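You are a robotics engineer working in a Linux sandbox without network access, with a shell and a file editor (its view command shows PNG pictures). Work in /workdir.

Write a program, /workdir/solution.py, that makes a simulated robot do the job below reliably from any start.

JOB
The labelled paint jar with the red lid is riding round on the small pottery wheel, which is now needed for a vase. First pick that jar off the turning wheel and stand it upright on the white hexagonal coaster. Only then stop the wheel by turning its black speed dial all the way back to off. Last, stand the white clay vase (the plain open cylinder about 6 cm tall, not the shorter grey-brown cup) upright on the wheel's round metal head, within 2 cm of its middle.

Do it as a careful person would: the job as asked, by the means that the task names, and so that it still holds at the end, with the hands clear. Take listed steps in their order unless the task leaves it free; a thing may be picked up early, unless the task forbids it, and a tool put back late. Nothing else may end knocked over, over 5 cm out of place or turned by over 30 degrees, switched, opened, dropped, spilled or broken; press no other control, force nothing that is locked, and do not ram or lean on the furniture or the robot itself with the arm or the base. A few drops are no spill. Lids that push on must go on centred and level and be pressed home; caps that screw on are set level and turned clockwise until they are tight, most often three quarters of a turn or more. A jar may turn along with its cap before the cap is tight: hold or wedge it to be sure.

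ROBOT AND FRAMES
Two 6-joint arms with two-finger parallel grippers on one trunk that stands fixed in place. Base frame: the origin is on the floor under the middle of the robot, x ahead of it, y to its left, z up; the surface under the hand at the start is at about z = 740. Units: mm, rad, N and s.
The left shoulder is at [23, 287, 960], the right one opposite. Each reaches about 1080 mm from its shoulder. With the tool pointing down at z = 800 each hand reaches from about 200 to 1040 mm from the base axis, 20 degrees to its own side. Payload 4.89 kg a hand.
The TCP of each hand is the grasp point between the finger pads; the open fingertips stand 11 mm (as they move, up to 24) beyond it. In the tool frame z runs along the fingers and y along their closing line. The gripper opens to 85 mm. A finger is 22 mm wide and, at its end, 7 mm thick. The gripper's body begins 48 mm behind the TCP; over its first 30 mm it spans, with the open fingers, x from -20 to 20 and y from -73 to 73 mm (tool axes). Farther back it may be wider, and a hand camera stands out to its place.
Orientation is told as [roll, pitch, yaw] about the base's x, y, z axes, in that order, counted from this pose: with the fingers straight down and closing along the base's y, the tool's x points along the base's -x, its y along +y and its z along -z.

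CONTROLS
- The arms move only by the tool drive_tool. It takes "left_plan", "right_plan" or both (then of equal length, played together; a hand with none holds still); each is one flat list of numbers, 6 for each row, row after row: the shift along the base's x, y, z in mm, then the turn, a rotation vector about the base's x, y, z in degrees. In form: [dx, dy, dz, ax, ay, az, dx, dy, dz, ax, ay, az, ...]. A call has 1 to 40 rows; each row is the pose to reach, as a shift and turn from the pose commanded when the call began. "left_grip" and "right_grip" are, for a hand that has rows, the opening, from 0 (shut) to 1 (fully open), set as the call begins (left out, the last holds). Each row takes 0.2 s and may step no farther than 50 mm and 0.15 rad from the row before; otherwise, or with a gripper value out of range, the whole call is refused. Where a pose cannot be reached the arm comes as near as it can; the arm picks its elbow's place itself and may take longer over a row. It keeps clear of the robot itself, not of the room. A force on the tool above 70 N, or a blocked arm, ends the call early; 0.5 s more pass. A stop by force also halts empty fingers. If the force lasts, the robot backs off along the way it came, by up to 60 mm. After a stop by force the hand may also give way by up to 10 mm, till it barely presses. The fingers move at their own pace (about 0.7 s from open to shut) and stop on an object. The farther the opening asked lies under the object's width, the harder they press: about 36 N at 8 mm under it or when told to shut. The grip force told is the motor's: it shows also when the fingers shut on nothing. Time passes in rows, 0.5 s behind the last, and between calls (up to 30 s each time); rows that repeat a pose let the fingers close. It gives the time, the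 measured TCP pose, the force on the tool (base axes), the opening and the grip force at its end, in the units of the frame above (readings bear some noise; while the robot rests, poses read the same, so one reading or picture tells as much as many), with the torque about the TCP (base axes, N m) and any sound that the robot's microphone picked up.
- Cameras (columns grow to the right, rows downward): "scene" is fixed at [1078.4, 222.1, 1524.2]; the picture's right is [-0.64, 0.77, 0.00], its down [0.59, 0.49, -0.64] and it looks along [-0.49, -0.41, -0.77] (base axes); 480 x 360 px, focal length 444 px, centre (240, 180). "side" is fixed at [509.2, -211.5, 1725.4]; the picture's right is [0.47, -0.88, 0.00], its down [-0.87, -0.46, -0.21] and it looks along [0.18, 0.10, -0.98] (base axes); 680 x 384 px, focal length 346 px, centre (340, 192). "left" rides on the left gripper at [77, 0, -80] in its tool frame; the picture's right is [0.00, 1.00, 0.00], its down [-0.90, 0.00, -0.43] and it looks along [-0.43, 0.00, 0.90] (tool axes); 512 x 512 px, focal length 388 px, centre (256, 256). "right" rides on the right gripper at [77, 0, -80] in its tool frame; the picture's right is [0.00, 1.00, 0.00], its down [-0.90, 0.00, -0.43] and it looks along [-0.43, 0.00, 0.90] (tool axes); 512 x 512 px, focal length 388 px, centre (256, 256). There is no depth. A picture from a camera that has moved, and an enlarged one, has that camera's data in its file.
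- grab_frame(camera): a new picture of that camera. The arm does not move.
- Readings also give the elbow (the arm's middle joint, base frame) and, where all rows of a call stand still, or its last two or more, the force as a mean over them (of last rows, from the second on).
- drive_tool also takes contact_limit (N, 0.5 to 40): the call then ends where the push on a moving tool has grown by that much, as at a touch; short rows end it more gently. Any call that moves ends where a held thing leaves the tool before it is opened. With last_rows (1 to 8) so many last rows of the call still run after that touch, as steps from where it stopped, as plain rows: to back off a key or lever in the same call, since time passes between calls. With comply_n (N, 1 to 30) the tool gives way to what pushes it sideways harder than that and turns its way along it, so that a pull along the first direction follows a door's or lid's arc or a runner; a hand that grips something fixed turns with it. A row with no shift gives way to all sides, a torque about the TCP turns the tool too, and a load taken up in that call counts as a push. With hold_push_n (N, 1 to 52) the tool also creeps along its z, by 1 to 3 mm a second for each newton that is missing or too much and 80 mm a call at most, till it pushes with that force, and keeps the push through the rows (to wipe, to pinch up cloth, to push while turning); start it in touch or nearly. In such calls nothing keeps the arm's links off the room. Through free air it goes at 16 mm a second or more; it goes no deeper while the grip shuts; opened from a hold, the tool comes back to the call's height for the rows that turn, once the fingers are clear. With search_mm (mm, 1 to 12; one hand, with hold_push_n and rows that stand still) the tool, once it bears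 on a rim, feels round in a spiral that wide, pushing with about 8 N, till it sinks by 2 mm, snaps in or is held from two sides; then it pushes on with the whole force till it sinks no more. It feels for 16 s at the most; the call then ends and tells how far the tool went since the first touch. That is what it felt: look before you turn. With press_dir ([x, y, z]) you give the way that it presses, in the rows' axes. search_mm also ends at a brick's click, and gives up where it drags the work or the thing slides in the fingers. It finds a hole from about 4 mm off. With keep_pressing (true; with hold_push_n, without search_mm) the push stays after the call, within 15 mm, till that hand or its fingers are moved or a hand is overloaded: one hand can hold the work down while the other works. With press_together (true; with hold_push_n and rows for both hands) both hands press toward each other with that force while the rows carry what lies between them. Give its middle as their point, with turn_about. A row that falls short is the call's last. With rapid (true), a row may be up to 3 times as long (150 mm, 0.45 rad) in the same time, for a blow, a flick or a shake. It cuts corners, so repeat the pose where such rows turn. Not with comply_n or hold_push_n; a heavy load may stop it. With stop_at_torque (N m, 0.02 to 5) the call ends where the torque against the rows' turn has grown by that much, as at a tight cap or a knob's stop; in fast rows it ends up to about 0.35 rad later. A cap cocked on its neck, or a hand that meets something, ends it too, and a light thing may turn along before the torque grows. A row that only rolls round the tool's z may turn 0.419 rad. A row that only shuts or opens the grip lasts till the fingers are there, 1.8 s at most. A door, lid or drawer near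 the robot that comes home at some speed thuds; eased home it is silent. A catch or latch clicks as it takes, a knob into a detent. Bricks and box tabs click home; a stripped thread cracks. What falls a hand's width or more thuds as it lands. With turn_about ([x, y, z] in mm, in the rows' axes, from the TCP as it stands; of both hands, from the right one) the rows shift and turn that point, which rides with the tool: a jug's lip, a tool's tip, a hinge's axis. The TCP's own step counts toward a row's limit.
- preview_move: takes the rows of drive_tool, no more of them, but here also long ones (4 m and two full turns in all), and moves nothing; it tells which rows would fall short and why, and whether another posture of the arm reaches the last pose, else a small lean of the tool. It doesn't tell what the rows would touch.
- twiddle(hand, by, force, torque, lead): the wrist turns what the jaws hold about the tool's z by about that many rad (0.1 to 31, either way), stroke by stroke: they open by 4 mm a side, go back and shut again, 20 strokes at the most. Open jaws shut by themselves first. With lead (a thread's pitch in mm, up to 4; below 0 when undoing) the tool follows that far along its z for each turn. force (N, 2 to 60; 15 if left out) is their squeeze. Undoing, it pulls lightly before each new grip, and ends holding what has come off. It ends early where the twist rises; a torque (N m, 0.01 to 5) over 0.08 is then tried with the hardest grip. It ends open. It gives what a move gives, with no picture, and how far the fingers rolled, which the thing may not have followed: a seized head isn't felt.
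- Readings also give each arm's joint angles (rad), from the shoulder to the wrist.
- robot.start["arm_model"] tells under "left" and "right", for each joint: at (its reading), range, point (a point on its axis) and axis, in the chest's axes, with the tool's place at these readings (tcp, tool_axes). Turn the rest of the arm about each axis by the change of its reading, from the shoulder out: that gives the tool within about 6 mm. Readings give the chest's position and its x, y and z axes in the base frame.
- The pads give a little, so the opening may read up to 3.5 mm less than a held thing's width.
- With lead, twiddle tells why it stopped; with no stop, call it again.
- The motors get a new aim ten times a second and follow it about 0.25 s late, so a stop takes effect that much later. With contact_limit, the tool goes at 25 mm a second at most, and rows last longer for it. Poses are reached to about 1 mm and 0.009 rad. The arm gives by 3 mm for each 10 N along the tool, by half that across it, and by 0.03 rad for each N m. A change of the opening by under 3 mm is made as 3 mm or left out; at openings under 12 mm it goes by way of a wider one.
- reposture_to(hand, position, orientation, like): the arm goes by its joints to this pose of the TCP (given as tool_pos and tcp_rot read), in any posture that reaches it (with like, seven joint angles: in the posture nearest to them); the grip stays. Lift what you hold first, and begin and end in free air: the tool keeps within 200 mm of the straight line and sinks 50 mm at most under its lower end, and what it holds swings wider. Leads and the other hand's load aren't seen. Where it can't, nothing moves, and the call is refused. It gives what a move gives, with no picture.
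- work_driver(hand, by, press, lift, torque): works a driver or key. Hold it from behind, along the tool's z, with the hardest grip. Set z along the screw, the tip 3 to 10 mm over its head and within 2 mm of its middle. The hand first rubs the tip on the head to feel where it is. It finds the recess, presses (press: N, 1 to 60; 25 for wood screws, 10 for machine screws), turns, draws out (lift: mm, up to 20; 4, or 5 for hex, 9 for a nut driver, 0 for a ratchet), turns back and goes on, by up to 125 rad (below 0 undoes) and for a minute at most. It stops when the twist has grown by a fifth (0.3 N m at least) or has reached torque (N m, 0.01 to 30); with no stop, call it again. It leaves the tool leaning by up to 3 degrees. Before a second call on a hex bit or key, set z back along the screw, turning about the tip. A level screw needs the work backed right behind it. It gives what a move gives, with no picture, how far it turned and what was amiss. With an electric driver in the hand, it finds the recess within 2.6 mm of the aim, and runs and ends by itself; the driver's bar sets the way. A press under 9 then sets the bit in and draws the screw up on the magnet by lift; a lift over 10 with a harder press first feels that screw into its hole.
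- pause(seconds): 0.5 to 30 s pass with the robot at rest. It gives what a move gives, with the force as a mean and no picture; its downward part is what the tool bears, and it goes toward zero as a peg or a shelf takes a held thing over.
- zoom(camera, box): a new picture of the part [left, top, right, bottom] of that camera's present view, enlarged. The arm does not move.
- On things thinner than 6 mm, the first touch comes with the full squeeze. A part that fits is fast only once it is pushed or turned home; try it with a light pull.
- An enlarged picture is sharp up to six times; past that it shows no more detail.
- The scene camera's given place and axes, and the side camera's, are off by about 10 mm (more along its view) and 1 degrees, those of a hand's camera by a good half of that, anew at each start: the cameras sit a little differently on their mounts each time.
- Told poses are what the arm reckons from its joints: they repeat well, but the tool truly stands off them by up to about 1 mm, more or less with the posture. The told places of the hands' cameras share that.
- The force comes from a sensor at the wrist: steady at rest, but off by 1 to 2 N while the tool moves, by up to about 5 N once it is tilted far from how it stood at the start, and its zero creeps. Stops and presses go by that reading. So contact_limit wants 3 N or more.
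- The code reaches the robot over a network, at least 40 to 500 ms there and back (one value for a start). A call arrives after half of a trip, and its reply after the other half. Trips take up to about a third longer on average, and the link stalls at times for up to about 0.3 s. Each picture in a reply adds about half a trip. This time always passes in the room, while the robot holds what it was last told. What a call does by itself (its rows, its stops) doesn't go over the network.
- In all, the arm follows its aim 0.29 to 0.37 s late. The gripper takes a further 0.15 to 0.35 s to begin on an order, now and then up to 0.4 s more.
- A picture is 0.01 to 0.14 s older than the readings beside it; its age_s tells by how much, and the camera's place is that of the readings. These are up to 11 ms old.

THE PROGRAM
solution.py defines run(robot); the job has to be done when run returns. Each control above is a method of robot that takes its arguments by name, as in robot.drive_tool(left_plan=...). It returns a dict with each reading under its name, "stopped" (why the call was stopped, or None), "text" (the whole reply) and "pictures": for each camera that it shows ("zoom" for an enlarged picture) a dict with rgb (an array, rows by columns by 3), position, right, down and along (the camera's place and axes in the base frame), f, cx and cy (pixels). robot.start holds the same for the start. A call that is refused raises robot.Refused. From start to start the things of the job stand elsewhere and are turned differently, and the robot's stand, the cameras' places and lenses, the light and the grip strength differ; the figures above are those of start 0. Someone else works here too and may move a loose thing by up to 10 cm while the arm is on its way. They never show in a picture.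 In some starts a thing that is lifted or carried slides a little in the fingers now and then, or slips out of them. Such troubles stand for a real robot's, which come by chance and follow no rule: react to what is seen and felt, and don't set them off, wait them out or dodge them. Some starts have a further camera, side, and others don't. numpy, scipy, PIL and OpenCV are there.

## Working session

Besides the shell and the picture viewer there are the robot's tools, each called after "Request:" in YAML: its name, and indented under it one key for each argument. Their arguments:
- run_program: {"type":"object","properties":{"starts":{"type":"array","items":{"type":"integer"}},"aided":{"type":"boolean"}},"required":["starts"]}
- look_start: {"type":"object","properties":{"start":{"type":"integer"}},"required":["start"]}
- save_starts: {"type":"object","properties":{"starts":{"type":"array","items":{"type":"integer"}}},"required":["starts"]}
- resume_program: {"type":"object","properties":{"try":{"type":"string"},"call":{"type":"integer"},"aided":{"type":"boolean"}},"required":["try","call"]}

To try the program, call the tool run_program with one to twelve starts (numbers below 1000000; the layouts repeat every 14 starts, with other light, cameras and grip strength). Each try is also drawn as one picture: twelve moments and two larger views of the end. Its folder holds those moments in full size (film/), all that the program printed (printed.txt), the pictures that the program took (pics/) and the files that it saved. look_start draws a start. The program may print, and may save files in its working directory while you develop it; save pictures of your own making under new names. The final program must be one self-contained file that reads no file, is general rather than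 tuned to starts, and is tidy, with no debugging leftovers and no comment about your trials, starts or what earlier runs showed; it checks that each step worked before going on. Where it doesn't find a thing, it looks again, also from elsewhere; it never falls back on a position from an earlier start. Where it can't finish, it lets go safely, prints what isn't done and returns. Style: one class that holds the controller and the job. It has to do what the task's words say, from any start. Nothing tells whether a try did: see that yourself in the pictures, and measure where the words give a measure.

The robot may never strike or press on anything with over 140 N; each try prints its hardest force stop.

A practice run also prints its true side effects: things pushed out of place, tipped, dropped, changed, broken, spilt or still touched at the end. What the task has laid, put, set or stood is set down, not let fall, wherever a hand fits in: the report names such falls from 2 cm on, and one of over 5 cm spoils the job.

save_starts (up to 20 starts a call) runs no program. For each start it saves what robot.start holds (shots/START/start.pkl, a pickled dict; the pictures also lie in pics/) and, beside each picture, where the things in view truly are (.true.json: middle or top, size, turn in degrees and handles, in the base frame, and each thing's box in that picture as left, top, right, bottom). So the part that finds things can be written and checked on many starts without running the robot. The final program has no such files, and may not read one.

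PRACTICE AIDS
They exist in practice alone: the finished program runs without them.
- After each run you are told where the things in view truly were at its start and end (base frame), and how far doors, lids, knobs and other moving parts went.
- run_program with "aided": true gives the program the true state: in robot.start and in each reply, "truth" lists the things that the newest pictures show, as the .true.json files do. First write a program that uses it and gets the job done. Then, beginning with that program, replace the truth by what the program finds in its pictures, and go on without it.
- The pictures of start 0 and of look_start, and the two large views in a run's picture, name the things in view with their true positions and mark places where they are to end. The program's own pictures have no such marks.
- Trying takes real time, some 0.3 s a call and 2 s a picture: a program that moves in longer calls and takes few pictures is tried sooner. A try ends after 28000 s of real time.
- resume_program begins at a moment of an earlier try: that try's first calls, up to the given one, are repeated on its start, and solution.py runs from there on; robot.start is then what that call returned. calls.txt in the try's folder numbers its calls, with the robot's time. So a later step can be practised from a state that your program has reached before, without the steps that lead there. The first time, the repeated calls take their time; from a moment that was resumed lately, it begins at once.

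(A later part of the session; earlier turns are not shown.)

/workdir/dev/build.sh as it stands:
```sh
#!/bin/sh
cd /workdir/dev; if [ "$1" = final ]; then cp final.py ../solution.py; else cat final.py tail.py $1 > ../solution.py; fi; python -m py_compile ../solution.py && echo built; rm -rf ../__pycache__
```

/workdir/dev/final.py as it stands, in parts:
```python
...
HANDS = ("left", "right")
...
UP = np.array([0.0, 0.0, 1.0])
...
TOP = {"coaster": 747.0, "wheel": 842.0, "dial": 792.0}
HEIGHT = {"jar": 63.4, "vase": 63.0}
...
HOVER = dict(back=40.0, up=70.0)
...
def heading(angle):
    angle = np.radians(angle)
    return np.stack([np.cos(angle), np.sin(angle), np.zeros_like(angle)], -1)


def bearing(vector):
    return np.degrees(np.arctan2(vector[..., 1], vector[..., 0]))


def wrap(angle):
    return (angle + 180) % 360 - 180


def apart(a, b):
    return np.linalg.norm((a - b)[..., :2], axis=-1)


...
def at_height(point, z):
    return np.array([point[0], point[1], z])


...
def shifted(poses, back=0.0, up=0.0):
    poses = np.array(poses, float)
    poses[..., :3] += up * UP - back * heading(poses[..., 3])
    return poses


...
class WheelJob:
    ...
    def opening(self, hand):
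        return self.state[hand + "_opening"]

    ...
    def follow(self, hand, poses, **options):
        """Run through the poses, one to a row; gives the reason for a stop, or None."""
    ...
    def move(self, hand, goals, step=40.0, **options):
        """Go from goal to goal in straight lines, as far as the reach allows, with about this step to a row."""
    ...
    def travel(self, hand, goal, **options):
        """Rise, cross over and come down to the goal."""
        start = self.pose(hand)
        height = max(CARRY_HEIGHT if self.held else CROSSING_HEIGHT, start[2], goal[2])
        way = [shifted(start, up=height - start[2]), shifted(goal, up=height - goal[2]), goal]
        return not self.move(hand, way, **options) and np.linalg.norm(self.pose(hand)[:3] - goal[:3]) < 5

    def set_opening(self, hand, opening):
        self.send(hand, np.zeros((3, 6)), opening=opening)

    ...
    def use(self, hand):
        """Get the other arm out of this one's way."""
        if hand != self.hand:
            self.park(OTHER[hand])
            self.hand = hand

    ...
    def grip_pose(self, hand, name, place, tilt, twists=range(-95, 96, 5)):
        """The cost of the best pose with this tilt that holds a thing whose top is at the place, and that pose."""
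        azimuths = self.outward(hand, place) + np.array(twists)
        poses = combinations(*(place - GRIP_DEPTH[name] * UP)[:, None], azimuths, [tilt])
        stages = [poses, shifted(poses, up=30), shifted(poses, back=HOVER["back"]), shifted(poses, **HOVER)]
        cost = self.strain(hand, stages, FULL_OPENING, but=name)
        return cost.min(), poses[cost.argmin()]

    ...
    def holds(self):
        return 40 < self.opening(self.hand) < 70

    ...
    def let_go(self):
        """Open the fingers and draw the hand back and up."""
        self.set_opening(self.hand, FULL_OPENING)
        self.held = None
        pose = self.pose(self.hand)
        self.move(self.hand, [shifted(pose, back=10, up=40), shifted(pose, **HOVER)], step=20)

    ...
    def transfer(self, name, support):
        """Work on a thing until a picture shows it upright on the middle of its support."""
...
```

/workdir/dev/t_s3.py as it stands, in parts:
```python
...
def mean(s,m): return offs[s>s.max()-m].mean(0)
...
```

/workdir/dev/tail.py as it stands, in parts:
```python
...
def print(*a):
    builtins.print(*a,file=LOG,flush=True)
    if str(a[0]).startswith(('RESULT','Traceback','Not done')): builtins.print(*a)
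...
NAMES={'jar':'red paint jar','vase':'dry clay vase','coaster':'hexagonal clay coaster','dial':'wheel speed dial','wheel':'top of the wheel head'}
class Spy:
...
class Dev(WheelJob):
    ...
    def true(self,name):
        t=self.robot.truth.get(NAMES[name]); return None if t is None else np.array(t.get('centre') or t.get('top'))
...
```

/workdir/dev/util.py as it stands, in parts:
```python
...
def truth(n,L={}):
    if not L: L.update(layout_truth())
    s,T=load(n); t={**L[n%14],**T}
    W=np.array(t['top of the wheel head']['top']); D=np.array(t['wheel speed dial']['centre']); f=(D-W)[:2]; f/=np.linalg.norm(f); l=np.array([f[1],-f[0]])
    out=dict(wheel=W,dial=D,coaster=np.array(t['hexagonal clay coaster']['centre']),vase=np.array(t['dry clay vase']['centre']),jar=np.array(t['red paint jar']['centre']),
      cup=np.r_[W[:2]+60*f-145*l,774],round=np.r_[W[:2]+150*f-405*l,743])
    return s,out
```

Request:
resume_program:
  try: "039_start82"
  call: 29
  aided: true

```text
start 82: the program ran to its end; ended at 86 s after 0 calls; force stops 0; side effects: red paint tipped; picture: runs/040_start82/film.png
truly, at the start (base frame, mm): red paint jar middle [991.0, -83.0, 872.0], turned 6.0 degrees; hexagonal clay coaster middle [668.0, 124.0, 743.0], turned 154.0 degrees; wheel speed dial middle [902.0, -10.0, 794.0], turned to 60.0 degrees (shut 0.0, open 120.0); dry clay vase middle [886.0, 214.0, 771.0], turned 98.0 degrees; top of the wheel head top [976.0, -85.0, 842.0], turned 16.0 degrees; round clay coaster middle [583.0, -265.0, 743.0], turned -135.0 degrees; lump of soft clay middle [498.0, -378.0, 766.0]; unpainted clay star middle [723.0, -264.0, 752.0], turned -135.0 degrees; clay roller middle [555.0, -442.0, 765.0], turned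 -135.0 degrees; canvas board middle [513.0, -399.0, 746.0], turned -135.0 degrees; damp clay bowl middle [772.0, -206.0, 762.0], turned -135.0 degrees; ware board middle [742.0, -170.0, 744.0], turned -135.0 degrees; water sprayer trigger middle [944.0, -286.0, 920.0], turned to -0.0 degrees (shut 0.0, open 20.0); water bowl middle [714.0, -452.0, 768.0], turned -135.0 degrees; water jug middle [856.0, -368.0, 812.0], turned 115.0 degrees; damp clay tile middle [762.0, -90.0, 752.0], turned -135.0 degrees
truly, at the end (base frame, mm): red paint jar middle [914.0, 151.0, 767.0], turned 151.0 degrees; hexagonal clay coaster middle [668.0, 124.0, 743.0], turned 154.0 degrees; wheel speed dial middle [902.0, -10.0, 794.0], turned to 60.0 degrees (shut 0.0, open 120.0); dry clay vase middle [885.0, 222.0, 771.0], turned 90.0 degrees; top of the wheel head top [976.0, -85.0, 842.0], turned 121.0 degrees; wheel head middle [976.0, -85.0, 838.0], turned to 33735.5 degrees (shut 0.0, open 180.0); mini pottery wheel middle [955.0, -64.0, 787.0], turned -135.0 degrees; damp clay cup middle [831.0, -144.0, 774.0], turned -135.0 degrees; water sprayer trigger middle [944.0, -286.0, 920.0], turned to -0.0 degrees (shut 0.0, open 20.0); mini pottery wheel cord middle [1087.0, -219.0, 757.0]; water sprayer middle [965.0, -307.0, 852.0], turned -45.0 degrees; damp clay tile middle [762.0, -90.0, 752.0], turned -135.0 degrees; mini pottery wheel plug middle [1119.0, -285.0, 852.0], turned -135.0 degrees; red paint jar lid middle [901.0, 127.0, 767.0], turned 151.0 degrees; damp clay bowl middle [772.0, -206.0, 762.0], turned -135.0 degrees; grinding disc middle [1177.0, -41.0, 746.0], turned -135.0 degrees
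truly, parts that move: wheel speed dial turns from 0 (shut) to 120 (open) degrees: 60 at the start, 60 to 60 on the way, 60 at the end; water sprayer trigger turns from 0 (shut) to 20 (open) degrees: -0 at the start, -0 to -0 on the way, -0 at the end; kitchen scale tare button slides from 0 (shut) to 2 (open) mm: -0 at the start, -0 to -0 on the way, -0 at the end; wheel head turns from 0 (shut) to 180 (open) degrees: 10573.1 at the start, 10573.1 to 33735.5 on the way, 33735.5 at the end
{'name': 'red paint jar', 'centre': [914.0, 151.0, 767.0], 'size': [54.0, 54.0, 60.0], 'yaw': 151.0, 'tilt': 90, 'foot_top_z': [734.0, 800.0]}
{'name': 'red paint jar lid', 'centre': [901.0, 127.0, 767.0], 'size': [51.0, 51.0, 13.0], 'yaw': 151.0, 'tilt': 90, 'foot_top_z': [736.0, 798.0]}
```

```bash
cd /workdir/dev; for f in exp1.py exp2[0-5].py exp27.py; do echo "== $f"; head -c 700 $f; done; cd ..; ls runs | cut -c1-3 | uniq -c | tr '\n' ' '
```

```text
== exp1.py

def run(robot):
    j=Dev(Spy(robot))
    for h in HANDS: j.calibrate(h,robot.start['pictures'][h])
    j.places['wheel']=j.true('wheel').astype(float)
    W=j.locate('wheel',842.)
    top=W+63.4*UP
    c,hand,pose=min(((c,h,p) for h in HANDS for t in (30,35,40,45,50) for c,p in [j.grip_choices(h,'jar',top,t)]),key=lambda a:a[0])
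    j.use(hand); j.travel(hand,shifted(pose,back=40,up=55),opening=85); j.state=j.robot.pause(seconds=.5)
    W2=j.spot(j.take_view(hand),'wheel',W,10); side=heading(pose[3]+90)
    print('RESULT tilt',pose[4],'lateral err first',(W-j.true('wheel'))@side,'hover',None if W2 is None else (W2-j.true('wheel'))@side)
    if W2 is not None: pose[:3]+=((W2-W)@side)*side
 == exp20.py

def run(robot):
    r=Spy(robot); j=WheelJob.__new__(WheelJob); j.robot=r; j.state=robot.start
    for i in range(6):
        j.send('right',[[0,0,4*k,0,0,0] for k in range(1,6)])
        print('RESULT',j.state['time_s'],j.state['right_tool_pos'],j.opening('right'),j.state['right_grip_force'],j.state['stopped'],r.truth.get('red paint jar',{}).get('centre'))
        if j.opening('right')<40: break
    else:
        j.move=None
        j.send('right',[[0,0,-4*k,0,0,0] for k in range(1,36)])
== exp21.py

def run(robot):
    robot.pause(seconds=0.5)
== exp22.py

class Lay(Dev):
    def run(self):
        rng=np.random.default_rng(int(self.robot.start['left_tool_pos'][0]*10))
        for name in ("vase", "coaster", "wheel"): self.find(name)
        self.read_dial(); self.inspect("wheel"); self.places["jar"]=self.places["wheel"]+HEIGHT["jar"]*UP
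        f=self.front(self.places['dial']); l=np.cross(UP,f); W=self.places['wheel']
        for name in ('jar','vase'):
            src=self.places[name]
            for _ in range(200):
                spot=at_height(W+rng.uniform(190,380)*f+rng.uniform(-170,150)*l,BENCH+RADIUS[name]+12)
                if min(apart(spot,self.places[o]) for o in ('vase','jar') if o!=name)>110 and apart(spot,self.places['coas== exp23.py

class Trials(Dev):
    def run(self):
        rng=np.random.default_rng(int(self.robot.start['left_tool_pos'][0]*10))
        self.places['wheel']=W=self.true('wheel').astype(float)
        top=W+HEIGHT['jar']*UP
        tilt=TILTS[int(rng.integers(len(TILTS)))]
        for tilt in (tilt,40,45,50):
            c,pose,hand=min([(*self.grip_pose(h,'jar',top,tilt),h) for h in HANDS],key=lambda c:c[0])
            if np.isfinite(c): break
        self.use(hand); self.travel(hand,shifted(pose,**HOVER),opening=85)
        self.move(hand,[shifted(pose,back=40),pose],step=5,contact_limit=8)
        fw,side=heading(pose[3]),heading(pose[3]+90)
        def orbit(): return round(float(apart(self.true(== exp24.py

class Trials(Dev):
    def dial_on(self,hand):
        off = bearing(self.places["wheel"] - self.places["dial"]) + DIAL_OFF
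        now=self.robot.truth[NAMES['dial']]['now']
        tilts = np.arange(25, 56, 2.5)
        stages = [self.dial_poses([a], tilts) for a in np.linspace(off, off-60, 5)]
        cost=self.strain(hand, stages+[shifted(stages[0],back=30,up=40)], 12, but="dial"); t=tilts[cost.argmin()]
        p=self.dial_poses([off-now],[t])[0]
        self.travel(hand,shifted(p,back=30,up=40),opening=24); self.move(hand,[p],step=8); self.set_opening(hand,0,rows=3)
        self.follow(hand,self.dial_poses(np.r_[np.arange(off-now,off-61,-5),off-61.5,off-61.5],[t]))
        self.set_op== exp25.py

class Trials(Dev):
    def dial_on(self,hand):
        off = bearing(self.places["wheel"] - self.places["dial"]) + DIAL_OFF
        now=self.robot.truth[NAMES['dial']]['now']
        tilts = np.arange(25, 56, 2.5)
        stages = [self.dial_poses([a], tilts) for a in np.linspace(off, off-60, 5)]
        cost=self.strain(hand, stages+[shifted(stages[0],back=30,up=40)], 12, but="dial"); t=tilts[cost.argmin()]
        p=self.dial_poses([off-now],[t])[0]
        self.travel(hand,shifted(p,back=30,up=40),opening=24); self.move(hand,[p],step=8); self.set_opening(hand,0,rows=3)
        self.follow(hand,self.dial_poses(np.r_[np.arange(off-now,off-61,-5),off-61.5,off-61.5],[t]))
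        self.set_op== exp27.py

def run(robot):
    j=WheelJob.__new__(WheelJob); j.robot=robot; j.state=robot.start
    builtins.print(robot.start['text'][:900])
    builtins.print(robot.start['left_joint angles'],robot.start['right_tool_pos'])
    p=j.pose('left'); goal=np.array([324.4,310.9,925,55.5,40.]); pos,axes=j.frame('left')
    part=p+(goal-p)*np.linspace(0,1,11)[1:,None]
    turns = Rotation.from_matrix(tool_axes(part) @ axes.T).as_rotvec(degrees=True)
    rows=np.hstack([part[:, :3] - pos, turns]).ravel().tolist()
    builtins.print(robot.preview_move(left_plan=rows)['text'][:1200])
    o=robot.drive_tool(left_plan=rows); builtins.print(o['text'][:900], o['stopped'])
      1 002       4 003       1 006       6 007       4 008      10 009       1 010       1 011       6 012       3 013       4 014       6 015       6 016       7 017       4 018       7 019       1 020       4 021       4 022       6 023       1 024       6 025       4 026       2 027       7 028       1 029       3 030       7 031       3 032       2 033       6 034       1 035       1 036       2 037       2 038       7 039       1 040 
```

```bash
cd /workdir; cat dev/exp25.py; for d in runs/014* runs/015* runs/016*; do echo $d; grep RESULT $d/log.txt | cut -c1-150 | head -14; done 2>/dev/null | head -90
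```

```text
class Trials(Dev):
    def dial_on(self,hand):
        off = bearing(self.places["wheel"] - self.places["dial"]) + DIAL_OFF
        now=self.robot.truth[NAMES['dial']]['now']
        tilts = np.arange(25, 56, 2.5)
        stages = [self.dial_poses([a], tilts) for a in np.linspace(off, off-60, 5)]
        cost=self.strain(hand, stages+[shifted(stages[0],back=30,up=40)], 12, but="dial"); t=tilts[cost.argmin()]
        p=self.dial_poses([off-now],[t])[0]
        self.travel(hand,shifted(p,back=30,up=40),opening=24); self.move(hand,[p],step=8); self.set_opening(hand,0,rows=3)
        self.follow(hand,self.dial_poses(np.r_[np.arange(off-now,off-61,-5),off-61.5,off-61.5],[t]))
        self.set_opening(hand,15); self.move(hand,[shifted(self.pose(hand),back=35,up=35)],step=15)
    def run(self):
        rng=np.random.default_rng(int(self.robot.start['left_tool_pos'][0]*10))
        self.places['wheel']=W=self.true('wheel').astype(float); self.places['dial']=at_height(self.true('dial'),TOP['dial'])
        self.places['jar']=top=W+HEIGHT['jar']*UP
        def orbit(): return round(float(apart(self.true('jar'),W)),1)
        for k in range(N):
            n=STEPS[k%len(STEPS)]
            for tilt in (TILT,45,50):
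                c,pose,hand=min([(*self.grip_pose(h,'jar',top,tilt),h) for h in HANDS],key=lambda c:c[0])
                if np.isfinite(c): break
            fw,side=heading(pose[3]),heading(pose[3]+90); e=rng.normal(0,1.3); goal=pose.copy(); goal[:2]+=(e*side)[:2]
            self.use(hand); self.travel(hand,shifted(pose,**HOVER),opening=85); out=[orbit()]
            for opening,far in ((85,44),(79,42)):
                self.move(hand,[shifted(goal,back=far)],step=10); self.set_opening(hand,opening)
                for _ in range(2):
                    self.send(hand,np.outer(np.linspace(0,1,41)[1:],np.r_[(far-18)/2*fw,0,0,0])); out.append(orbit())
                if orbit()>19: break
            self.send(hand,np.outer(np.linspace(0,1,19)[1:],np.r_[18*fw,0,0,0])); out.append(orbit())
            self.set_opening(hand,0,rows=3)
            off=self.true('jar')-self.pose(hand)[:3]; op=self.opening(hand); here=self.pose(hand)
            self.move(hand,[shifted(here,up=6)]); t=self.robot.truth[NAMES['jar']]
            print('TRIAL',dict(tilt=tilt,n=n,e=round(float(e),1),orbits=out,x=round(float(off@fw),1),jt=t['tilt'],op=op,z=t['centre'][2],dial=self.robot.truth[NAMES['dial']]['now']))
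            if not self.holds('jar') or t['tilt']>15: break
            here[:2]=(W-off)[:2]; self.move(hand,[shifted(here,up=6),here],step=10); self.set_opening(hand,85); self.move(hand,[shifted(here,up=40,back=10),shifted(here,**HOVER)],step=20)
            if orbit()>10: print('TRIAL reset failed',orbit()); break
            self.turn_dial(self.robot.truth[NAMES['dial']]['now'])
            if self.robot.truth[NAMES['dial']]['now']>2: self.turn_dial(self.robot.truth[NAMES['dial']]['now'])
            self.use(hand); p=pose.copy(); p[:2]=self.true('jar')[:2]
            self.travel(hand,shifted(p,**HOVER),opening=85); self.move(hand,[p],step=15); self.set_opening(hand,0,rows=3)
            off=self.true('jar')-self.pose(hand)[:3]; p[:2]=(W-18*fw-off)[:2]
            self.move(hand,[p],step=5); self.let_go(); self.dial_on(hand)
        print('RESULT trials',k+1)
N=12; STEPS=[0]; TILT=42.5
def run(robot):
    j=Trials(Spy(robot))
    try: j.run()
    except Exception as e: print('RESULT',repr(e)); print(' '+traceback.format_exc())
runs/014_start10
RESULT trials 1
runs/014_start4
RESULT trials 2
runs/014_start5
RESULT trials 1
runs/014_start6
RESULT trials 1
runs/015_start10
runs/015_start11
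runs/015_start2
runs/015_start4
runs/015_start5
RESULT trials 1
runs/015_start6
runs/016_start16
RESULT trials 16
runs/016_start18
RESULT trials 16
runs/016_start19
RESULT trials 16
runs/016_start20
RESULT trials 4
runs/016_start25
RESULT trials 12
runs/016_start26
RESULT trials 16
```

```bash
cd /workdir; for d in runs/016*; do echo $d; grep TRIAL $d/log.txt | sed "s/TRIAL //; s/'//g; s/tilt: 42.5, n: 0, //" | cut -c1-125 | tail -4; done; tail -25 runs/016_start20/log.txt | cut -c1-170
```

```text
runs/016_start16
{e: -0.7, orbits: [13.4, 14.2], x: 10.8, jt: 0, op: 52.9, z: 878.0, dial: 60.0}
{e: -0.4, orbits: [13.2, 14.9], x: 7.6, jt: 0, op: 54.0, z: 878.0, dial: 60.0}
{e: -0.5, orbits: [11.2, 13.9], x: 10.6, jt: 0, op: 53.7, z: 878.0, dial: 60.0}
{e: -2.2, orbits: [10.8, 13.0], x: 8.9, jt: 0, op: 53.7, z: 878.0, dial: 60.0}
runs/016_start18
{e: 0.3, orbits: [17.0, 15.3], x: 16.4, jt: 1, op: 54.0, z: 878.0, dial: 60.0}
{e: -1.4, orbits: [15.8, 14.3], x: 15.0, jt: 0, op: 54.0, z: 877.0, dial: 60.0}
{e: -0.3, orbits: [16.1, 15.5], x: -12.8, jt: 1, op: 51.6, z: 877.0, dial: 60.0}
{e: -0.8, orbits: [15.8, 15.3], x: 16.2, jt: 1, op: 53.6, z: 878.0, dial: 60.0}
runs/016_start19
{e: 0.5, orbits: [16.3, 15.7], x: -15.6, jt: 0, op: 52.8, z: 877.0, dial: 60.0}
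{e: -0.9, orbits: [16.5, 18.4], x: 19.1, jt: 1, op: 53.2, z: 877.0, dial: 60.0}
{e: -0.1, orbits: [15.3, 14.3], x: -4.5, jt: 0, op: 53.7, z: 877.0, dial: 60.0}
{e: 0.4, orbits: [15.0, 15.5], x: 8.8, jt: 0, op: 53.2, z: 878.0, dial: 60.0}
runs/016_start20
{e: -0.4, orbits: [16.1, 14.8], x: 17.6, jt: 0, op: 52.4, z: 878.0, dial: 60.0}
{e: -0.7, orbits: [16.1, 14.9], x: 17.2, jt: 0, op: 53.1, z: 878.0, dial: 60.0}
{e: -0.4, orbits: [15.3, 15.0], x: 14.6, jt: 0, op: 53.6, z: 877.0, dial: 60.0}
{e: -1.4, orbits: [17.1, 20.6], x: 43.4, jt: 93, op: 0.0, z: 785.0, dial: 60.0}
runs/016_start25
{e: 0.2, orbits: [15.3, 14.9], x: 6.3, jt: 0, op: 53.2, z: 878.0, dial: 60.0}
{e: -0.5, orbits: [16.1, 14.3], x: 6.1, jt: 0, op: 52.4, z: 877.0, dial: 60.0}
{e: -0.3, orbits: [15.6, 14.9], x: 16.1, jt: 0, op: 53.6, z: 878.0, dial: 60.0}
{e: -0.2, orbits: [16.3, 18.4], x: 13.7, jt: 74, op: 0.0, z: 778.0, dial: 60.0}
runs/016_start26
{e: -0.2, orbits: [16.4, 15.1], x: -0.5, jt: 0, op: 52.5, z: 878.0, dial: 60.0}
{e: 0.5, orbits: [15.0, 13.5], x: -13.0, jt: 1, op: 52.1, z: 877.0, dial: 60.0}
{e: 0.0, orbits: [15.3, 14.9], x: -0.6, jt: 0, op: 53.5, z: 877.0, dial: 60.0}
{e: -0.9, orbits: [15.2, 15.6], x: 18.7, jt: 0, op: 52.5, z: 877.0, dial: 60.0}
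      TRUTH orbit 1.0
  #69 t=193.9 l rows=3 {'left_grip': 0.0} -> [701.  630.  878.8  29.8  42.3] F [ 0.8 -0.2  0.3] T [0.04, 0.12, 0.12] open 52.4 36.5  
      TRUTH orbit 1.0
  #70 t=196.0 l rows=6 {} -> [685.6 622.6 878.9  29.4  42.7] F [1.6 0.  0.2] T [0.04, 0.23, 0.11] open 52.4 36.7  
      TRUTH orbit 17.0
let_go
  #71 t=197.7 l rows=2 {'left_grip': 0.73} -> [685.7 622.5 878.9  29.4  42.7] F [1.4 0.  0. ] T [0.04, 0.18, 0.1] open 62.8 0.0  
  #72 t=199.5 l rows=2 {'left_grip': 1.0} -> [685.7 622.5 878.9  29.4  42.7] F [1.5 0.  0.2] T [0.03, 0.2, 0.1] open 84.9 0.1  
  #73 t=202.2 l rows=9 {} -> [651.6 603.5 948.4  29.4  42.7] F [ 1.4 -0.1  0.5] T [0.03, 0.21, 0.09] open 84.9 0.1  
  #74 t=205.7 l rows=13 {'left_grip': 0.28} -> [567.3 582.5 859.   59.9  52.4] F [ 1.7 -0.6  1.1] T [-0.02, 0.23, 0.23] open 24.4 0.0  
  #75 t=208.4 l rows=9 {} -> [582.7 608.5 819.2  60.4  52.6] F [ 1.9 -0.9  1.1] T [0.01, 0.25, 0.29] open 24.4 0.0  
  #76 t=210.2 l rows=3 {'left_grip': 0.0} -> [583.  608.2 819.2  60.1  52.6] F [ 3.3 -2.5  1.1] T [-0.07, 0.39, 0.17] open 8.1 37.2  
  #77 t=214.1 l rows=15 {} -> [570.1 630.8 819.1  -1.4  52.5] F [ 1.3 -3.3  0.2] T [0.12, -0.05, 0.06] open 8.1 36.6  heard: click
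      TRUTH wheel speed dial [595. 630. 794.] tilt None now 61.3
  #78 t=215.8 l rows=2 {'left_grip': 0.18} -> [570.1 630.8 819.1  -1.3  52.5] F [ 0.4 -0.8  0.1] T [0.1, 0.05, 0.11] open 14.7 0.0  
      TRUTH wheel speed dial [595. 630. 794.] tilt None now 59.8
  #79 t=217.8 l rows=6 {} -> [535.3 631.5 853.8  -1.3  52.5] F [ 0.2 -0.3  0.2] T [0.06, 0.03, 0.03] open 14.7 0.1  
  #80 t=221.3 l rows=13 {'left_grip': 1.0} -> [665.2 611.  948.6  29.8  42.6] F [1.2 0.3 0.8] T [-0.03, 0.23, 0.08] open 84.9 0.0  
  #81 t=227.6 l rows=27 {'contact_limit': 8} -> [700.9 628.2 878.2  29.9  42.5] F [ 0.4 -0.3  0.5] T [0.04, 0.1, 0.09] open 84.9 0.4  
      TRUTH orbit 20.6
  #82 t=230.0 l rows=3 {'left_grip': 0.0} -> [700.8 628.1 878.4  29.6  42.6] F [ 0.8 -0.2  0.3] T [0.02, 0.13, 0.09] open 0.0 29.2  
      TRUTH red paint jar [628. 844. 785.] tilt 93 now None
  #83 t=231.5 l rows=3 {} -> [700.9 628.1 884.5  29.6  42.6] F [0.9 0.2 0.3] T [0.03, 0.13, 0.04] open 0.0 29.6  
TRIAL {'tilt': 42.5, 'n': 0, 'e': -1.4, 'orbits': [17.1, 20.6], 'x': 43.4, 'jt': 93, 'op': 0.0, 'z': 785.0, 'dial': 60.0}
RESULT trials 4
```

```bash
cd /workdir; ls -la runs/039_start82 runs/040_start82 | head -30; cat runs/040_start82/calls.txt | tail -3
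```

```text
runs/039_start82:
total 14028
drwxr-xr-x   4 agent agent     4096 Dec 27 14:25 .
drwxr-xr-x 144 agent agent     4096 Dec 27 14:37 ..
-rw-r--r--   1 agent agent     2629 Jan  1  1970 calls.txt
drwxr-xr-x   2 agent agent     4096 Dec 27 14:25 film
-rw-r--r--   1 agent agent  1445583 Jan  1  1970 film.png
-rw-r--r--   1 agent agent    18945 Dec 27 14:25 log.txt
drwxr-xr-x   2 agent agent     4096 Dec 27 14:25 pics
-rw-r--r--   1 agent agent        0 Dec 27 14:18 printed.txt
-rw-r--r--   1 agent agent    57255 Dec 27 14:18 solution.py
-rw-r--r--   1 agent agent 12816529 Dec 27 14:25 views.pkl

runs/040_start82:
total 1360
drwxr-xr-x   3 agent agent    4096 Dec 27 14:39 .
drwxr-xr-x 144 agent agent    4096 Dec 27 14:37 ..
-rw-r--r--   1 agent agent     555 Jan  1  1970 calls.txt
drwxr-xr-x   2 agent agent    4096 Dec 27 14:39 film
-rw-r--r--   1 agent agent 1307936 Jan  1  1970 film.png
-rw-r--r--   1 agent agent       0 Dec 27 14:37 log.txt
-rw-r--r--   1 agent agent     290 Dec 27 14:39 printed.txt
-rw-r--r--   1 agent agent   57372 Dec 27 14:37 solution.py
27 69.2 s drive_tool
28 77.7 s drive_tool
29 86.2 s drive_tool
```

```bash
cd /workdir; cat > dev/exp33.py <<'E'

def run(robot):
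    W=np.array([976.,-85,842]); fw=heading(12.1); side=heading(102.1); step=np.array([56.4,11.4,0.1])/192
    def show(o,tag):
        t=[t for t in o.get('truth') or [] if t['name']=='red paint jar']
        if t:
            d=np.array(t[0]['centre'])-W; builtins.print(tag,round(o.get('time_s',0),1),'jar',round(d@fw),round(d@side),t[0]['centre'][2],'r',round(np.hypot(*d[:2]),1),'tilt',t[0]['tilt'],'yaw-phase',round(wrap(t[0]['yaw']-bearing(d))),'tcp',np.round([(np.array(o.get('right_tool_pos',W))-W)@a for a in (fw,side)],1),o.get('right_ft_force'))
    show(robot.start,'start')
    for k in PARTS:
        show(robot.drive_tool(right_plan=np.hstack([np.outer(np.arange(1,k+1),step),np.zeros((k,3))]).ravel().tolist(),contact_limit=8),k)
PARTS=[12,3,3,3,3,3,3,3,3,3]
E
sh dev/build.sh exp33.py
```

```text
built
```

Request:
resume_program:
  try: "039_start82"
  call: 28
  aided: true

```text
start 82: the program ran to its end; ended at 93 s after 10 calls; force stops 0; side effects: none; picture: runs/041_start82/film.png
truly, at the start (base frame, mm): red paint jar middle [991.0, -83.0, 872.0], turned 6.0 degrees; hexagonal clay coaster middle [668.0, 124.0, 743.0], turned 154.0 degrees; wheel speed dial middle [902.0, -10.0, 794.0], turned to 60.0 degrees (shut 0.0, open 120.0); dry clay vase middle [886.0, 214.0, 771.0], turned 98.0 degrees; top of the wheel head top [976.0, -85.0, 842.0], turned 16.0 degrees; round clay coaster middle [583.0, -265.0, 743.0], turned -135.0 degrees; lump of soft clay middle [498.0, -378.0, 766.0]; unpainted clay star middle [723.0, -264.0, 752.0], turned -135.0 degrees; clay roller middle [555.0, -442.0, 765.0], turned -135.0 degrees; canvas board middle [513.0, -399.0, 746.0], turned -135.0 degrees; damp clay bowl middle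 [772.0, -206.0, 762.0], turned -135.0 degrees; ware board middle [742.0, -170.0, 744.0], turned -135.0 degrees; water sprayer trigger middle [944.0, -286.0, 920.0], turned to -0.0 degrees (shut 0.0, open 20.0); water bowl middle [714.0, -452.0, 768.0], turned -135.0 degrees; water jug middle [856.0, -368.0, 812.0], turned 115.0 degrees; damp clay tile middle [762.0, -90.0, 752.0], turned -135.0 degrees
truly, at the end (base frame, mm): red paint jar middle [976.0, -96.0, 872.0], turned -68.0 degrees; hexagonal clay coaster middle [668.0, 124.0, 743.0], turned 154.0 degrees; wheel speed dial middle [902.0, -10.0, 794.0], turned to 60.0 degrees (shut 0.0, open 120.0); dry clay vase middle [886.0, 214.0, 771.0], turned 98.0 degrees; top of the wheel head top [976.0, -85.0, 842.0], turned 16.0 degrees; red paint jar lid middle [976.0, -96.0, 899.0], turned -68.0 degrees; wheel head middle [976.0, -85.0, 838.0], turned to 36151.1 degrees (shut 0.0, open 180.0); mini pottery wheel middle [955.0, -64.0, 787.0], turned -135.0 degrees; damp clay cup middle [831.0, -144.0, 774.0], turned -135.0 degrees; water sprayer trigger middle [944.0, -286.0, 920.0], turned to -0.0 degrees (shut 0.0, open 20.0); mini pottery wheel cord middle [1087.0, -219.0, 757.0]; water sprayer middle [965.0, -307.0, 852.0], turned -45.0 degrees; damp clay tile middle [762.0, -90.0, 752.0], turned -135.0 degrees; mini pottery wheel plug middle [1119.0, -285.0, 852.0], turned -135.0 degrees; damp clay bowl middle [772.0, -206.0, 762.0], turned -135.0 degrees; grinding disc middle [1177.0, -41.0, 746.0], turned -135.0 degrees
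truly, parts that move: wheel speed dial turns from 0 (shut) to 120 (open) degrees: 60 at the start, 60 to 60 on the way, 60 at the end; water sprayer trigger turns from 0 (shut) to 20 (open) degrees: -0 at the start, -0 to -0 on the way, -0 at the end; kitchen scale tare button slides from 0 (shut) to 2 (open) mm: -0 at the start, -0 to -0 on the way, -0 at the end; wheel head turns from 0 (shut) to 180 (open) degrees: 10573.1 at the start, 10573.1 to 36151.1 on the way, 36151.1 at the end
start 77.7 jar -12 -8 872.0 r 14.1 tilt 0 yaw-phase 5 tcp [-27.  -0.] [1.5, 0.3, -1.1]
12 80.8 jar -10 -6 872.0 r 12.0 tilt 0 yaw-phase 20 tcp [-23.5  -1.2] [1.1, 1.0, -1.6]
3 82.2 jar 11 -4 872.0 r 12.2 tilt 0 yaw-phase 15 tcp [-22.7  -0.8] [0.8, 1.2, -1.5]
3 83.5 jar -4 12 872.0 r 12.5 tilt 0 yaw-phase 16 tcp [-21.9  -0.2] [1.3, 1.1, -1.2]
3 84.9 jar -9 -7 872.0 r 11.4 tilt 0 yaw-phase 22 tcp [-20.5  -1. ] [1.5, 0.6, -1.7]
3 86.2 jar 12 -3 872.0 r 12.0 tilt 0 yaw-phase 18 tcp [-20.5  -1. ] [1.2, 0.5, -1.6]
3 87.5 jar -3 12 872.0 r 12.1 tilt 0 yaw-phase 21 tcp [-19.5  -0.6] [0.7, 1.1, -1.7]
3 88.9 jar -9 -8 872.0 r 12.2 tilt 0 yaw-phase 22 tcp [-18.2  -1.1] [0.8, 0.7, -1.7]
3 90.2 jar 10 -4 872.0 r 11.2 tilt 0 yaw-phase 21 tcp [-17.5  -0.5] [0.9, 0.4, -1.5]
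3 91.6 jar -2 12 872.0 r 11.7 tilt 0 yaw-phase 24 tcp [-16.6  -0.5] [1.2, 0.6, -1.0]
3 92.9 jar -9 -7 872.0 r 11.4 tilt 0 yaw-phase 24 tcp [-15.2  -0.8] [1.5, 1.2, -1.8]
```

```bash
cd /workdir; sed -i 's/^PARTS=.*/PARTS=[26,3,3,3,3]/' dev/exp33.py; sh dev/build.sh exp33.py
```

```text
built
```

Request:
resume_program:
  try: "039_start82"
  call: 28
  aided: true

```text
start 82: the program ran to its end; ended at 89 s after 5 calls; force stops 0; side effects: none; picture: runs/042_start82/film.png
truly, at the start (base frame, mm): red paint jar middle [991.0, -83.0, 872.0], turned 6.0 degrees; hexagonal clay coaster middle [668.0, 124.0, 743.0], turned 154.0 degrees; wheel speed dial middle [902.0, -10.0, 794.0], turned to 60.0 degrees (shut 0.0, open 120.0); dry clay vase middle [886.0, 214.0, 771.0], turned 98.0 degrees; top of the wheel head top [976.0, -85.0, 842.0], turned 16.0 degrees; round clay coaster middle [583.0, -265.0, 743.0], turned -135.0 degrees; lump of soft clay middle [498.0, -378.0, 766.0]; unpainted clay star middle [723.0, -264.0, 752.0], turned -135.0 degrees; clay roller middle [555.0, -442.0, 765.0], turned -135.0 degrees; canvas board middle [513.0, -399.0, 746.0], turned -135.0 degrees; damp clay bowl middle [772.0, -206.0, 762.0], turned -135.0 degrees; ware board middle [742.0, -170.0, 744.0], turned -135.0 degrees; water sprayer trigger middle [944.0, -286.0, 920.0], turned to -0.0 degrees (shut 0.0, open 20.0); water bowl middle [714.0, -452.0, 768.0], turned -135.0 degrees; water jug middle [856.0, -368.0, 812.0], turned 115.0 degrees; damp clay tile middle [762.0, -90.0, 752.0], turned -135.0 degrees
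truly, at the end (base frame, mm): red paint jar middle [981.0, -95.0, 872.0], turned -43.0 degrees; hexagonal clay coaster middle [668.0, 124.0, 743.0], turned 154.0 degrees; wheel speed dial middle [902.0, -10.0, 794.0], turned to 60.0 degrees (shut 0.0, open 120.0); dry clay vase middle [886.0, 214.0, 771.0], turned 98.0 degrees; top of the wheel head top [976.0, -85.0, 842.0], turned 41.0 degrees; red paint jar lid middle [981.0, -95.0, 899.0], turned -43.0 degrees; wheel head middle [976.0, -85.0, 838.0], turned to 34736.3 degrees (shut 0.0, open 180.0); mini pottery wheel middle [955.0, -64.0, 787.0], turned -135.0 degrees; damp clay cup middle [831.0, -144.0, 774.0], turned -135.0 degrees; water sprayer trigger middle [944.0, -286.0, 920.0], turned to -0.0 degrees (shut 0.0, open 20.0); mini pottery wheel cord middle [1087.0, -219.0, 757.0]; water sprayer middle [965.0, -307.0, 852.0], turned -45.0 degrees; damp clay tile middle [762.0, -90.0, 752.0], turned -135.0 degrees; mini pottery wheel plug middle [1119.0, -285.0, 852.0], turned -135.0 degrees; damp clay bowl middle [772.0, -206.0, 762.0], turned -135.0 degrees; grinding disc middle [1177.0, -41.0, 746.0], turned -135.0 degrees
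truly, parts that move: wheel speed dial turns from 0 (shut) to 120 (open) degrees: 60 at the start, 60 to 60 on the way, 60 at the end; water sprayer trigger turns from 0 (shut) to 20 (open) degrees: -0 at the start, -0 to -0 on the way, -0 at the end; wheel head turns from 0 (shut) to 180 (open) degrees: 30639.3 at the start, 30639.3 to 34736.3 on the way, 34736.3 at the end
start 77.7 jar -12 -8 872.0 r 14.1 tilt 0 yaw-phase 5 tcp [-27.  -0.] [1.5, 0.3, -1.1]
26 83.6 jar -8 9 872.0 r 12.2 tilt 0 yaw-phase 21 tcp [-19.2  -0.6] [1.4, 1.0, -1.1]
3 85.0 jar -3 -12 872.0 r 12.0 tilt 0 yaw-phase 22 tcp [-18.3  -1.2] [1.4, 1.1, -1.4]
3 86.3 jar 10 6 872.0 r 12.0 tilt 0 yaw-phase 16 tcp [-17.7  -0.4] [1.2, 0.8, -1.7]
3 87.7 jar -9 8 872.0 r 11.7 tilt 0 yaw-phase 23 tcp [-16.4  -1.1] [1.2, 0.6, -1.8]
3 89.0 jar -1 -11 872.0 r 11.0 tilt 0 yaw-phase 24 tcp [-15.5  -0.7] [1.2, 0.6, -1.7]
```

```bash
cd /workdir; sed -i 's/^PARTS=.*/PARTS=[39]/' dev/exp33.py; sh dev/build.sh exp33.py
```

```text
built
```

Request:
resume_program:
  try: "039_start82"
  call: 28
  aided: true

```text
start 82: the program ran to its end; ended at 86 s after 1 calls; force stops 0; side effects: none; picture: runs/043_start82/film.png
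truly, at the start (base frame, mm): red paint jar middle [991.0, -83.0, 872.0], turned 6.0 degrees; hexagonal clay coaster middle [668.0, 124.0, 743.0], turned 154.0 degrees; wheel speed dial middle [902.0, -10.0, 794.0], turned to 60.0 degrees (shut 0.0, open 120.0); dry clay vase middle [886.0, 214.0, 771.0], turned 98.0 degrees; top of the wheel head top [976.0, -85.0, 842.0], turned 16.0 degrees; round clay coaster middle [583.0, -265.0, 743.0], turned -135.0 degrees; lump of soft clay middle [498.0, -378.0, 766.0]; unpainted clay star middle [723.0, -264.0, 752.0], turned -135.0 degrees; clay roller middle [555.0, -442.0, 765.0], turned -135.0 degrees; canvas board middle [513.0, -399.0, 746.0], turned -135.0 degrees; damp clay bowl middle [772.0, -206.0, 762.0], turned -135.0 degrees; ware board middle [742.0, -170.0, 744.0], turned -135.0 degrees; water sprayer trigger middle [944.0, -286.0, 920.0], turned to -0.0 degrees (shut 0.0, open 20.0); water bowl middle [714.0, -452.0, 768.0], turned -135.0 degrees; water jug middle [856.0, -368.0, 812.0], turned 115.0 degrees; damp clay tile middle [762.0, -90.0, 752.0], turned -135.0 degrees
truly, at the end (base frame, mm): red paint jar middle [987.0, -82.0, 872.0], turned 36.0 degrees; hexagonal clay coaster middle [668.0, 124.0, 743.0], turned 154.0 degrees; wheel speed dial middle [902.0, -10.0, 794.0], turned to 60.0 degrees (shut 0.0, open 120.0); dry clay vase middle [886.0, 214.0, 771.0], turned 98.0 degrees; top of the wheel head top [976.0, -85.0, 842.0], turned 120.0 degrees; red paint jar lid middle [987.0, -82.0, 899.0], turned 36.0 degrees; wheel head middle [976.0, -85.0, 838.0], turned to 33735.5 degrees (shut 0.0, open 180.0); mini pottery wheel middle [955.0, -64.0, 787.0], turned -135.0 degrees;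 damp clay cup middle [831.0, -144.0, 774.0], turned -135.0 degrees; water sprayer trigger middle [944.0, -286.0, 920.0], turned to -0.0 degrees (shut 0.0, open 20.0); mini pottery wheel cord middle [1087.0, -219.0, 757.0]; water sprayer middle [965.0, -307.0, 852.0], turned -45.0 degrees; damp clay tile middle [762.0, -90.0, 752.0], turned -135.0 degrees; mini pottery wheel plug middle [1119.0, -285.0, 852.0], turned -135.0 degrees; damp clay bowl middle [772.0, -206.0, 762.0], turned -135.0 degrees; grinding disc middle [1177.0, -41.0, 746.0], turned -135.0 degrees
truly, parts that move: wheel speed dial turns from 0 (shut) to 120 (open) degrees: 60 at the start, 60 to 60 on the way, 60 at the end; water sprayer trigger turns from 0 (shut) to 20 (open) degrees: -0 at the start, -0 to -0 on the way, -0 at the end; wheel head turns from 0 (shut) to 180 (open) degrees: 30639.3 at the start, 30639.3 to 33735.5 on the way, 33735.5 at the end
start 77.7 jar -12 -8 872.0 r 14.1 tilt 0 yaw-phase 5 tcp [-27.  -0.] [1.5, 0.3, -1.1]
39 86.2 jar 11 -2 872.0 r 11.0 tilt 0 yaw-phase 18 tcp [-15.7  -1.3] [1.4, 0.9, -1.4]
```

```bash
cd /workdir; python - <<'E'
import glob,re,numpy as np
rows=[]
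for f in sorted(glob.glob('runs/016*/log.txt')):
    for l in open(f):
        if l.startswith('TRIAL {'):
            d=eval(l[6:]); rows.append((d['e'],d['orbits'][0],d['orbits'][1],d['x'],d['jt']))
a=np.array(rows); pen=a[:,1]+27-42.6
for name,m in (('left near',a[:,0]<0),('right near',a[:,0]>=0)):
    b=a[m]; p=pen[m]+np.abs(b[:,0]); print(name,len(b))
    print(' '.join(f'{q:.1f}:{g:+.1f}'+('!' if t>10 else '') for q,g,t in sorted(zip(p,b[:,2]-b[:,1],b[:,4]))))
E
grep -c TRIAL runs/01[2345]*/log.txt | grep -v ':0'; grep -h TRIAL runs/015*/log.txt | head -20 | cut -c1-170; sed -n 1,40p dev/exp23.py | tail -22 | cut -c1-200
```

```text
left near 41
-3.9:+2.7 -2.6:+2.2 -2.0:+1.7 -1.5:+0.8 -1.0:+0.2 -0.2:-1.1 -0.2:-1.0 -0.2:+0.1 -0.0:-0.2 -0.0:-0.1 -0.0:+0.1 0.1:-0.3 0.3:-0.7 0.5:-0.1 0.5:-1.0 0.5:+0.4 0.6:-1.1 0.6:-0.3 0.8:-0.6 0.8:+0.1 0.8:-0.6 0.9:+2.1! 0.9:-1.3 0.9:-1.3 0.9:-2.1 1.0:-0.5 1.0:-2.1 1.0:-1.3 1.0:-1.8 1.0:-1.2 1.1:-1.9 1.2:-2.4 1.2:-0.4 1.2:-1.2 1.4:-0.5 1.6:-1.5 1.7:-2.5 1.8:+1.9 2.0:-1.5 2.0:-4.3 2.9:+3.5!
right near 39
-1.1:+0.0 -0.6:+0.6 -0.5:+0.0 -0.4:+0.0 -0.3:-1.0 -0.3:-0.4 -0.3:+0.0 -0.2:+0.5 -0.1:-0.4 -0.1:-1.5 -0.0:-0.4 0.1:+0.2 0.1:-0.8 0.1:-1.6 0.1:-0.3 0.4:-1.3 0.4:-1.0 0.5:-0.9 0.6:-1.8 0.6:-0.4 0.7:-0.5 0.7:-0.9 0.8:-1.7 1.0:-0.6 1.1:-1.2 1.1:-0.8 1.2:-0.6 1.2:-2.2 1.2:-0.8 1.2:-0.6 1.2:-0.7 1.4:-1.3 1.4:-0.5 1.5:-2.6 1.5:-1.3 1.6:-0.7 1.7:-1.7 1.8:-2.0 1.9:-2.8
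runs/013_start10/log.txt:30
runs/013_start4/log.txt:30
runs/013_start5/log.txt:6
runs/014_start10/log.txt:2
runs/014_start4/log.txt:3
runs/014_start5/log.txt:2
runs/014_start6/log.txt:2
runs/015_start10/log.txt:1
runs/015_start11/log.txt:1
runs/015_start2/log.txt:1
runs/015_start4/log.txt:1
runs/015_start5/log.txt:2
runs/015_start6/log.txt:1
TRIAL {'tilt': 42.5, 'n': 0, 'e': -0.6, 'orbits': [15.1, 15.0], 'x': 5.1, 'jt': 0, 'op': 53.6, 'z': 878.0, 'dial': 60.0}
TRIAL {'tilt': 42.5, 'n': 0, 'e': 0.8, 'orbits': [16.3, 15.0], 'x': 5.8, 'jt': 0, 'op': 52.8, 'z': 877.0, 'dial': 60.0}
TRIAL {'tilt': 42.5, 'n': 0, 'e': 2.0, 'orbits': [15.6, 13.0], 'x': -10.5, 'jt': 0, 'op': 53.0, 'z': 878.0, 'dial': 60.0}
TRIAL {'tilt': 42.5, 'n': 0, 'e': 0.3, 'orbits': [16.0, 15.0], 'x': 12.2, 'jt': 0, 'op': 52.5, 'z': 878.0, 'dial': 60.0}
TRIAL {'tilt': 42.5, 'n': 0, 'e': 1.0, 'orbits': [15.3, 13.6], 'x': -1.6, 'jt': 0, 'op': 53.2, 'z': 872.0, 'dial': 60.0}
TRIAL reset failed 175.1
TRIAL {'tilt': 42.5, 'n': 0, 'e': 1.3, 'orbits': [16.1, 13.6], 'x': 6.4, 'jt': 0, 'op': 53.2, 'z': 878.0, 'dial': 60.0}
        def orbit(): return round(float(apart(self.true('jar'),W)),1)
        e=0; lag=0
        for k in range(N):
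            n=STEPS[k*len(STEPS)//N]; out=[orbit()]
            for opening in FULL_OPENING-3.3*np.arange(1,n+1):
                self.set_opening(hand,opening,rows=4); out.append(orbit())
            self.set_opening(hand,0,rows=3)
            off=self.true('jar')-self.pose(hand)[:3]; t=self.robot.truth[NAMES['jar']]
            print('TRIAL',dict(tilt=tilt,n=n,e=round(float(e),1),orbits=out,x=round(float(off@fw),1),jt=t['tilt'],op=self.opening(hand),z=t['centre'][2]))
            if not self.holds('jar') or t['tilt']>5: break
            here=self.pose(hand); here[:2]=(W+17*side-off)[:2]
            self.move(hand,[here],step=10)
            e=rng.normal(0,1.0); goal=pose.copy(); goal[:2]+=(e*side+rng.normal(0,1.2)*fw)[:2]
            self.follow(hand,np.array([here*(1-lag)+goal*lag]+[goal]*7),opening=85)
            lag=float(np.clip(lag+(orbit()-15)*0.1,0,1))
            if orbit()>20: print('TRIAL reset failed',orbit()); break
        print('RESULT trials',k+1)
N=40; STEPS=[0,1,0]; TILTS=[40]
def run(robot):
    j=Trials(Spy(robot))
    try: j.run()
    except Exception: print(traceback.format_exc())
```

```bash
cd /workdir; cat > dev/exp34.py <<'E'

class Trials(Dev):
    def run(self):
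        rng=np.random.default_rng(int(self.robot.start['left_tool_pos'][0]*10))
        self.places['wheel']=W=self.true('wheel').astype(float); self.places['dial']=at_height(self.true('dial'),TOP['dial'])
        self.places['coaster']=at_height(self.true('coaster'),747); self.places['vase']=at_height(self.true('vase'),803)
        self.places['jar']=top=W+HEIGHT['jar']*UP
        c,pose,hand=min([(*self.grip_pose(h,'jar',top,40),h) for h in HANDS],key=lambda c:c[0])
        fw,side=heading(pose[3]),heading(pose[3]+90); S=np.r_[side,0,0]
        def orbit(): return round(float(apart(self.true('jar'),W)),1) if self.true('jar')[2]>865 and self.robot.truth[NAMES['jar']]['tilt']<10 else 99
        def recover():
            self.let_go(); self.places['jar']=top.copy(); self.transfer('jar','wheel'); self.places['jar']=top.copy(); enter()
        def enter():
            self.use(hand); self.travel(hand,shifted(pose,**HOVER),opening=85); self.move(hand,[shifted(pose,back=60,up=50),shifted(pose,back=60)],step=15)
        enter(); lag=0.3
        for k in range(N):
            sign,step,deep=PLAN[int(rng.integers(len(PLAN)))]; r=orbit()
            e=sign*(42.65-27-r+deep) if r>11 else 0
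            self.move(hand,[shifted(pose,back=50)+e*S,shifted(pose,back=44)+e*S],step=10)
            self.move(hand,[shifted(pose,back=3)+e*S],step=step if e else 10); r2=orbit(); x=op=None
            if r2<40:
                self.move(hand,[shifted(pose,back=3)],step=3); r2=(r2+orbit())/2; self.set_opening(hand,0)
                off=self.true('jar')-self.pose(hand)[:3]; x=round(float(off@fw),1); op=self.opening(hand)
            print('TRIAL',dict(sign=sign if e else 0,step=step,deep=deep,r=r,r2=round(r2,1),x=x,op=op,ok=orbit()<40 and self.holds()))
            if orbit()>40 or not self.holds(): recover(); continue
            here=self.pose(hand); here[:2]=(W+16*side-off)[:2]
            self.move(hand,[here],step=10); goal=pose+1.5*S
            self.follow(hand,np.array([here*(1-lag)+goal*lag]+[goal]*4),opening=85)
            lag=float(np.clip(lag+(min(orbit(),20)-14)*0.1,0,1))
            self.move(hand,[shifted(goal,back=60)],step=20)
            if orbit()>18: print('TRIAL reset failed',orbit()); recover()
        print('RESULT trials',k+1)
N=45; PLAN=[(1,5,3.5),(1,5,3.5),(1,1.5,3.5),(-1,1.5,3.5)]
def run(robot):
    j=Trials(Spy(robot))
    try: j.run()
    except Exception as e: print('RESULT',repr(e)); print(' '+traceback.format_exc())
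E
cat > dev/tri.py <<'E'
import glob,sys,collections,numpy as np
G=collections.defaultdict(list); rf=0
for p in sys.argv[1:]:
  for f in sorted(glob.glob(f'/workdir/runs/{p}/log.txt')):
    for l in open(f):
        if l.startswith('TRIAL {'):
            d=eval(l[6:].replace('np.True_','True').replace('np.False_','False')); G[d['sign'],d['step'],d['deep']].append(d)
        elif l.startswith('TRIAL reset'): rf+=1
for k,v in sorted(G.items()):
    if not k[0]: continue
    g=np.array([d['r2']-d['r'] for d in v]); x=np.array([d['x'] for d in v if d['ok']])
    print(k,'n',len(v),'r %.1f'%np.mean([d['r'] for d in v]),'flung at entry',(g>20).sum(),'grew',((g>0)&(g<=20)).sum(),'lost in closing',sum(not d['ok'] and d['r2']<40 for d in v),'change',np.percentile(g,[5,50,95]).round(1),'x',np.percentile(x,[0,10,50,90,100]).round(0))
print('reset failures',rf,'skipped',sum(len(v) for k,v in G.items() if not k[0]))
E
sh dev/build.sh exp34.py
```

```text
built
```

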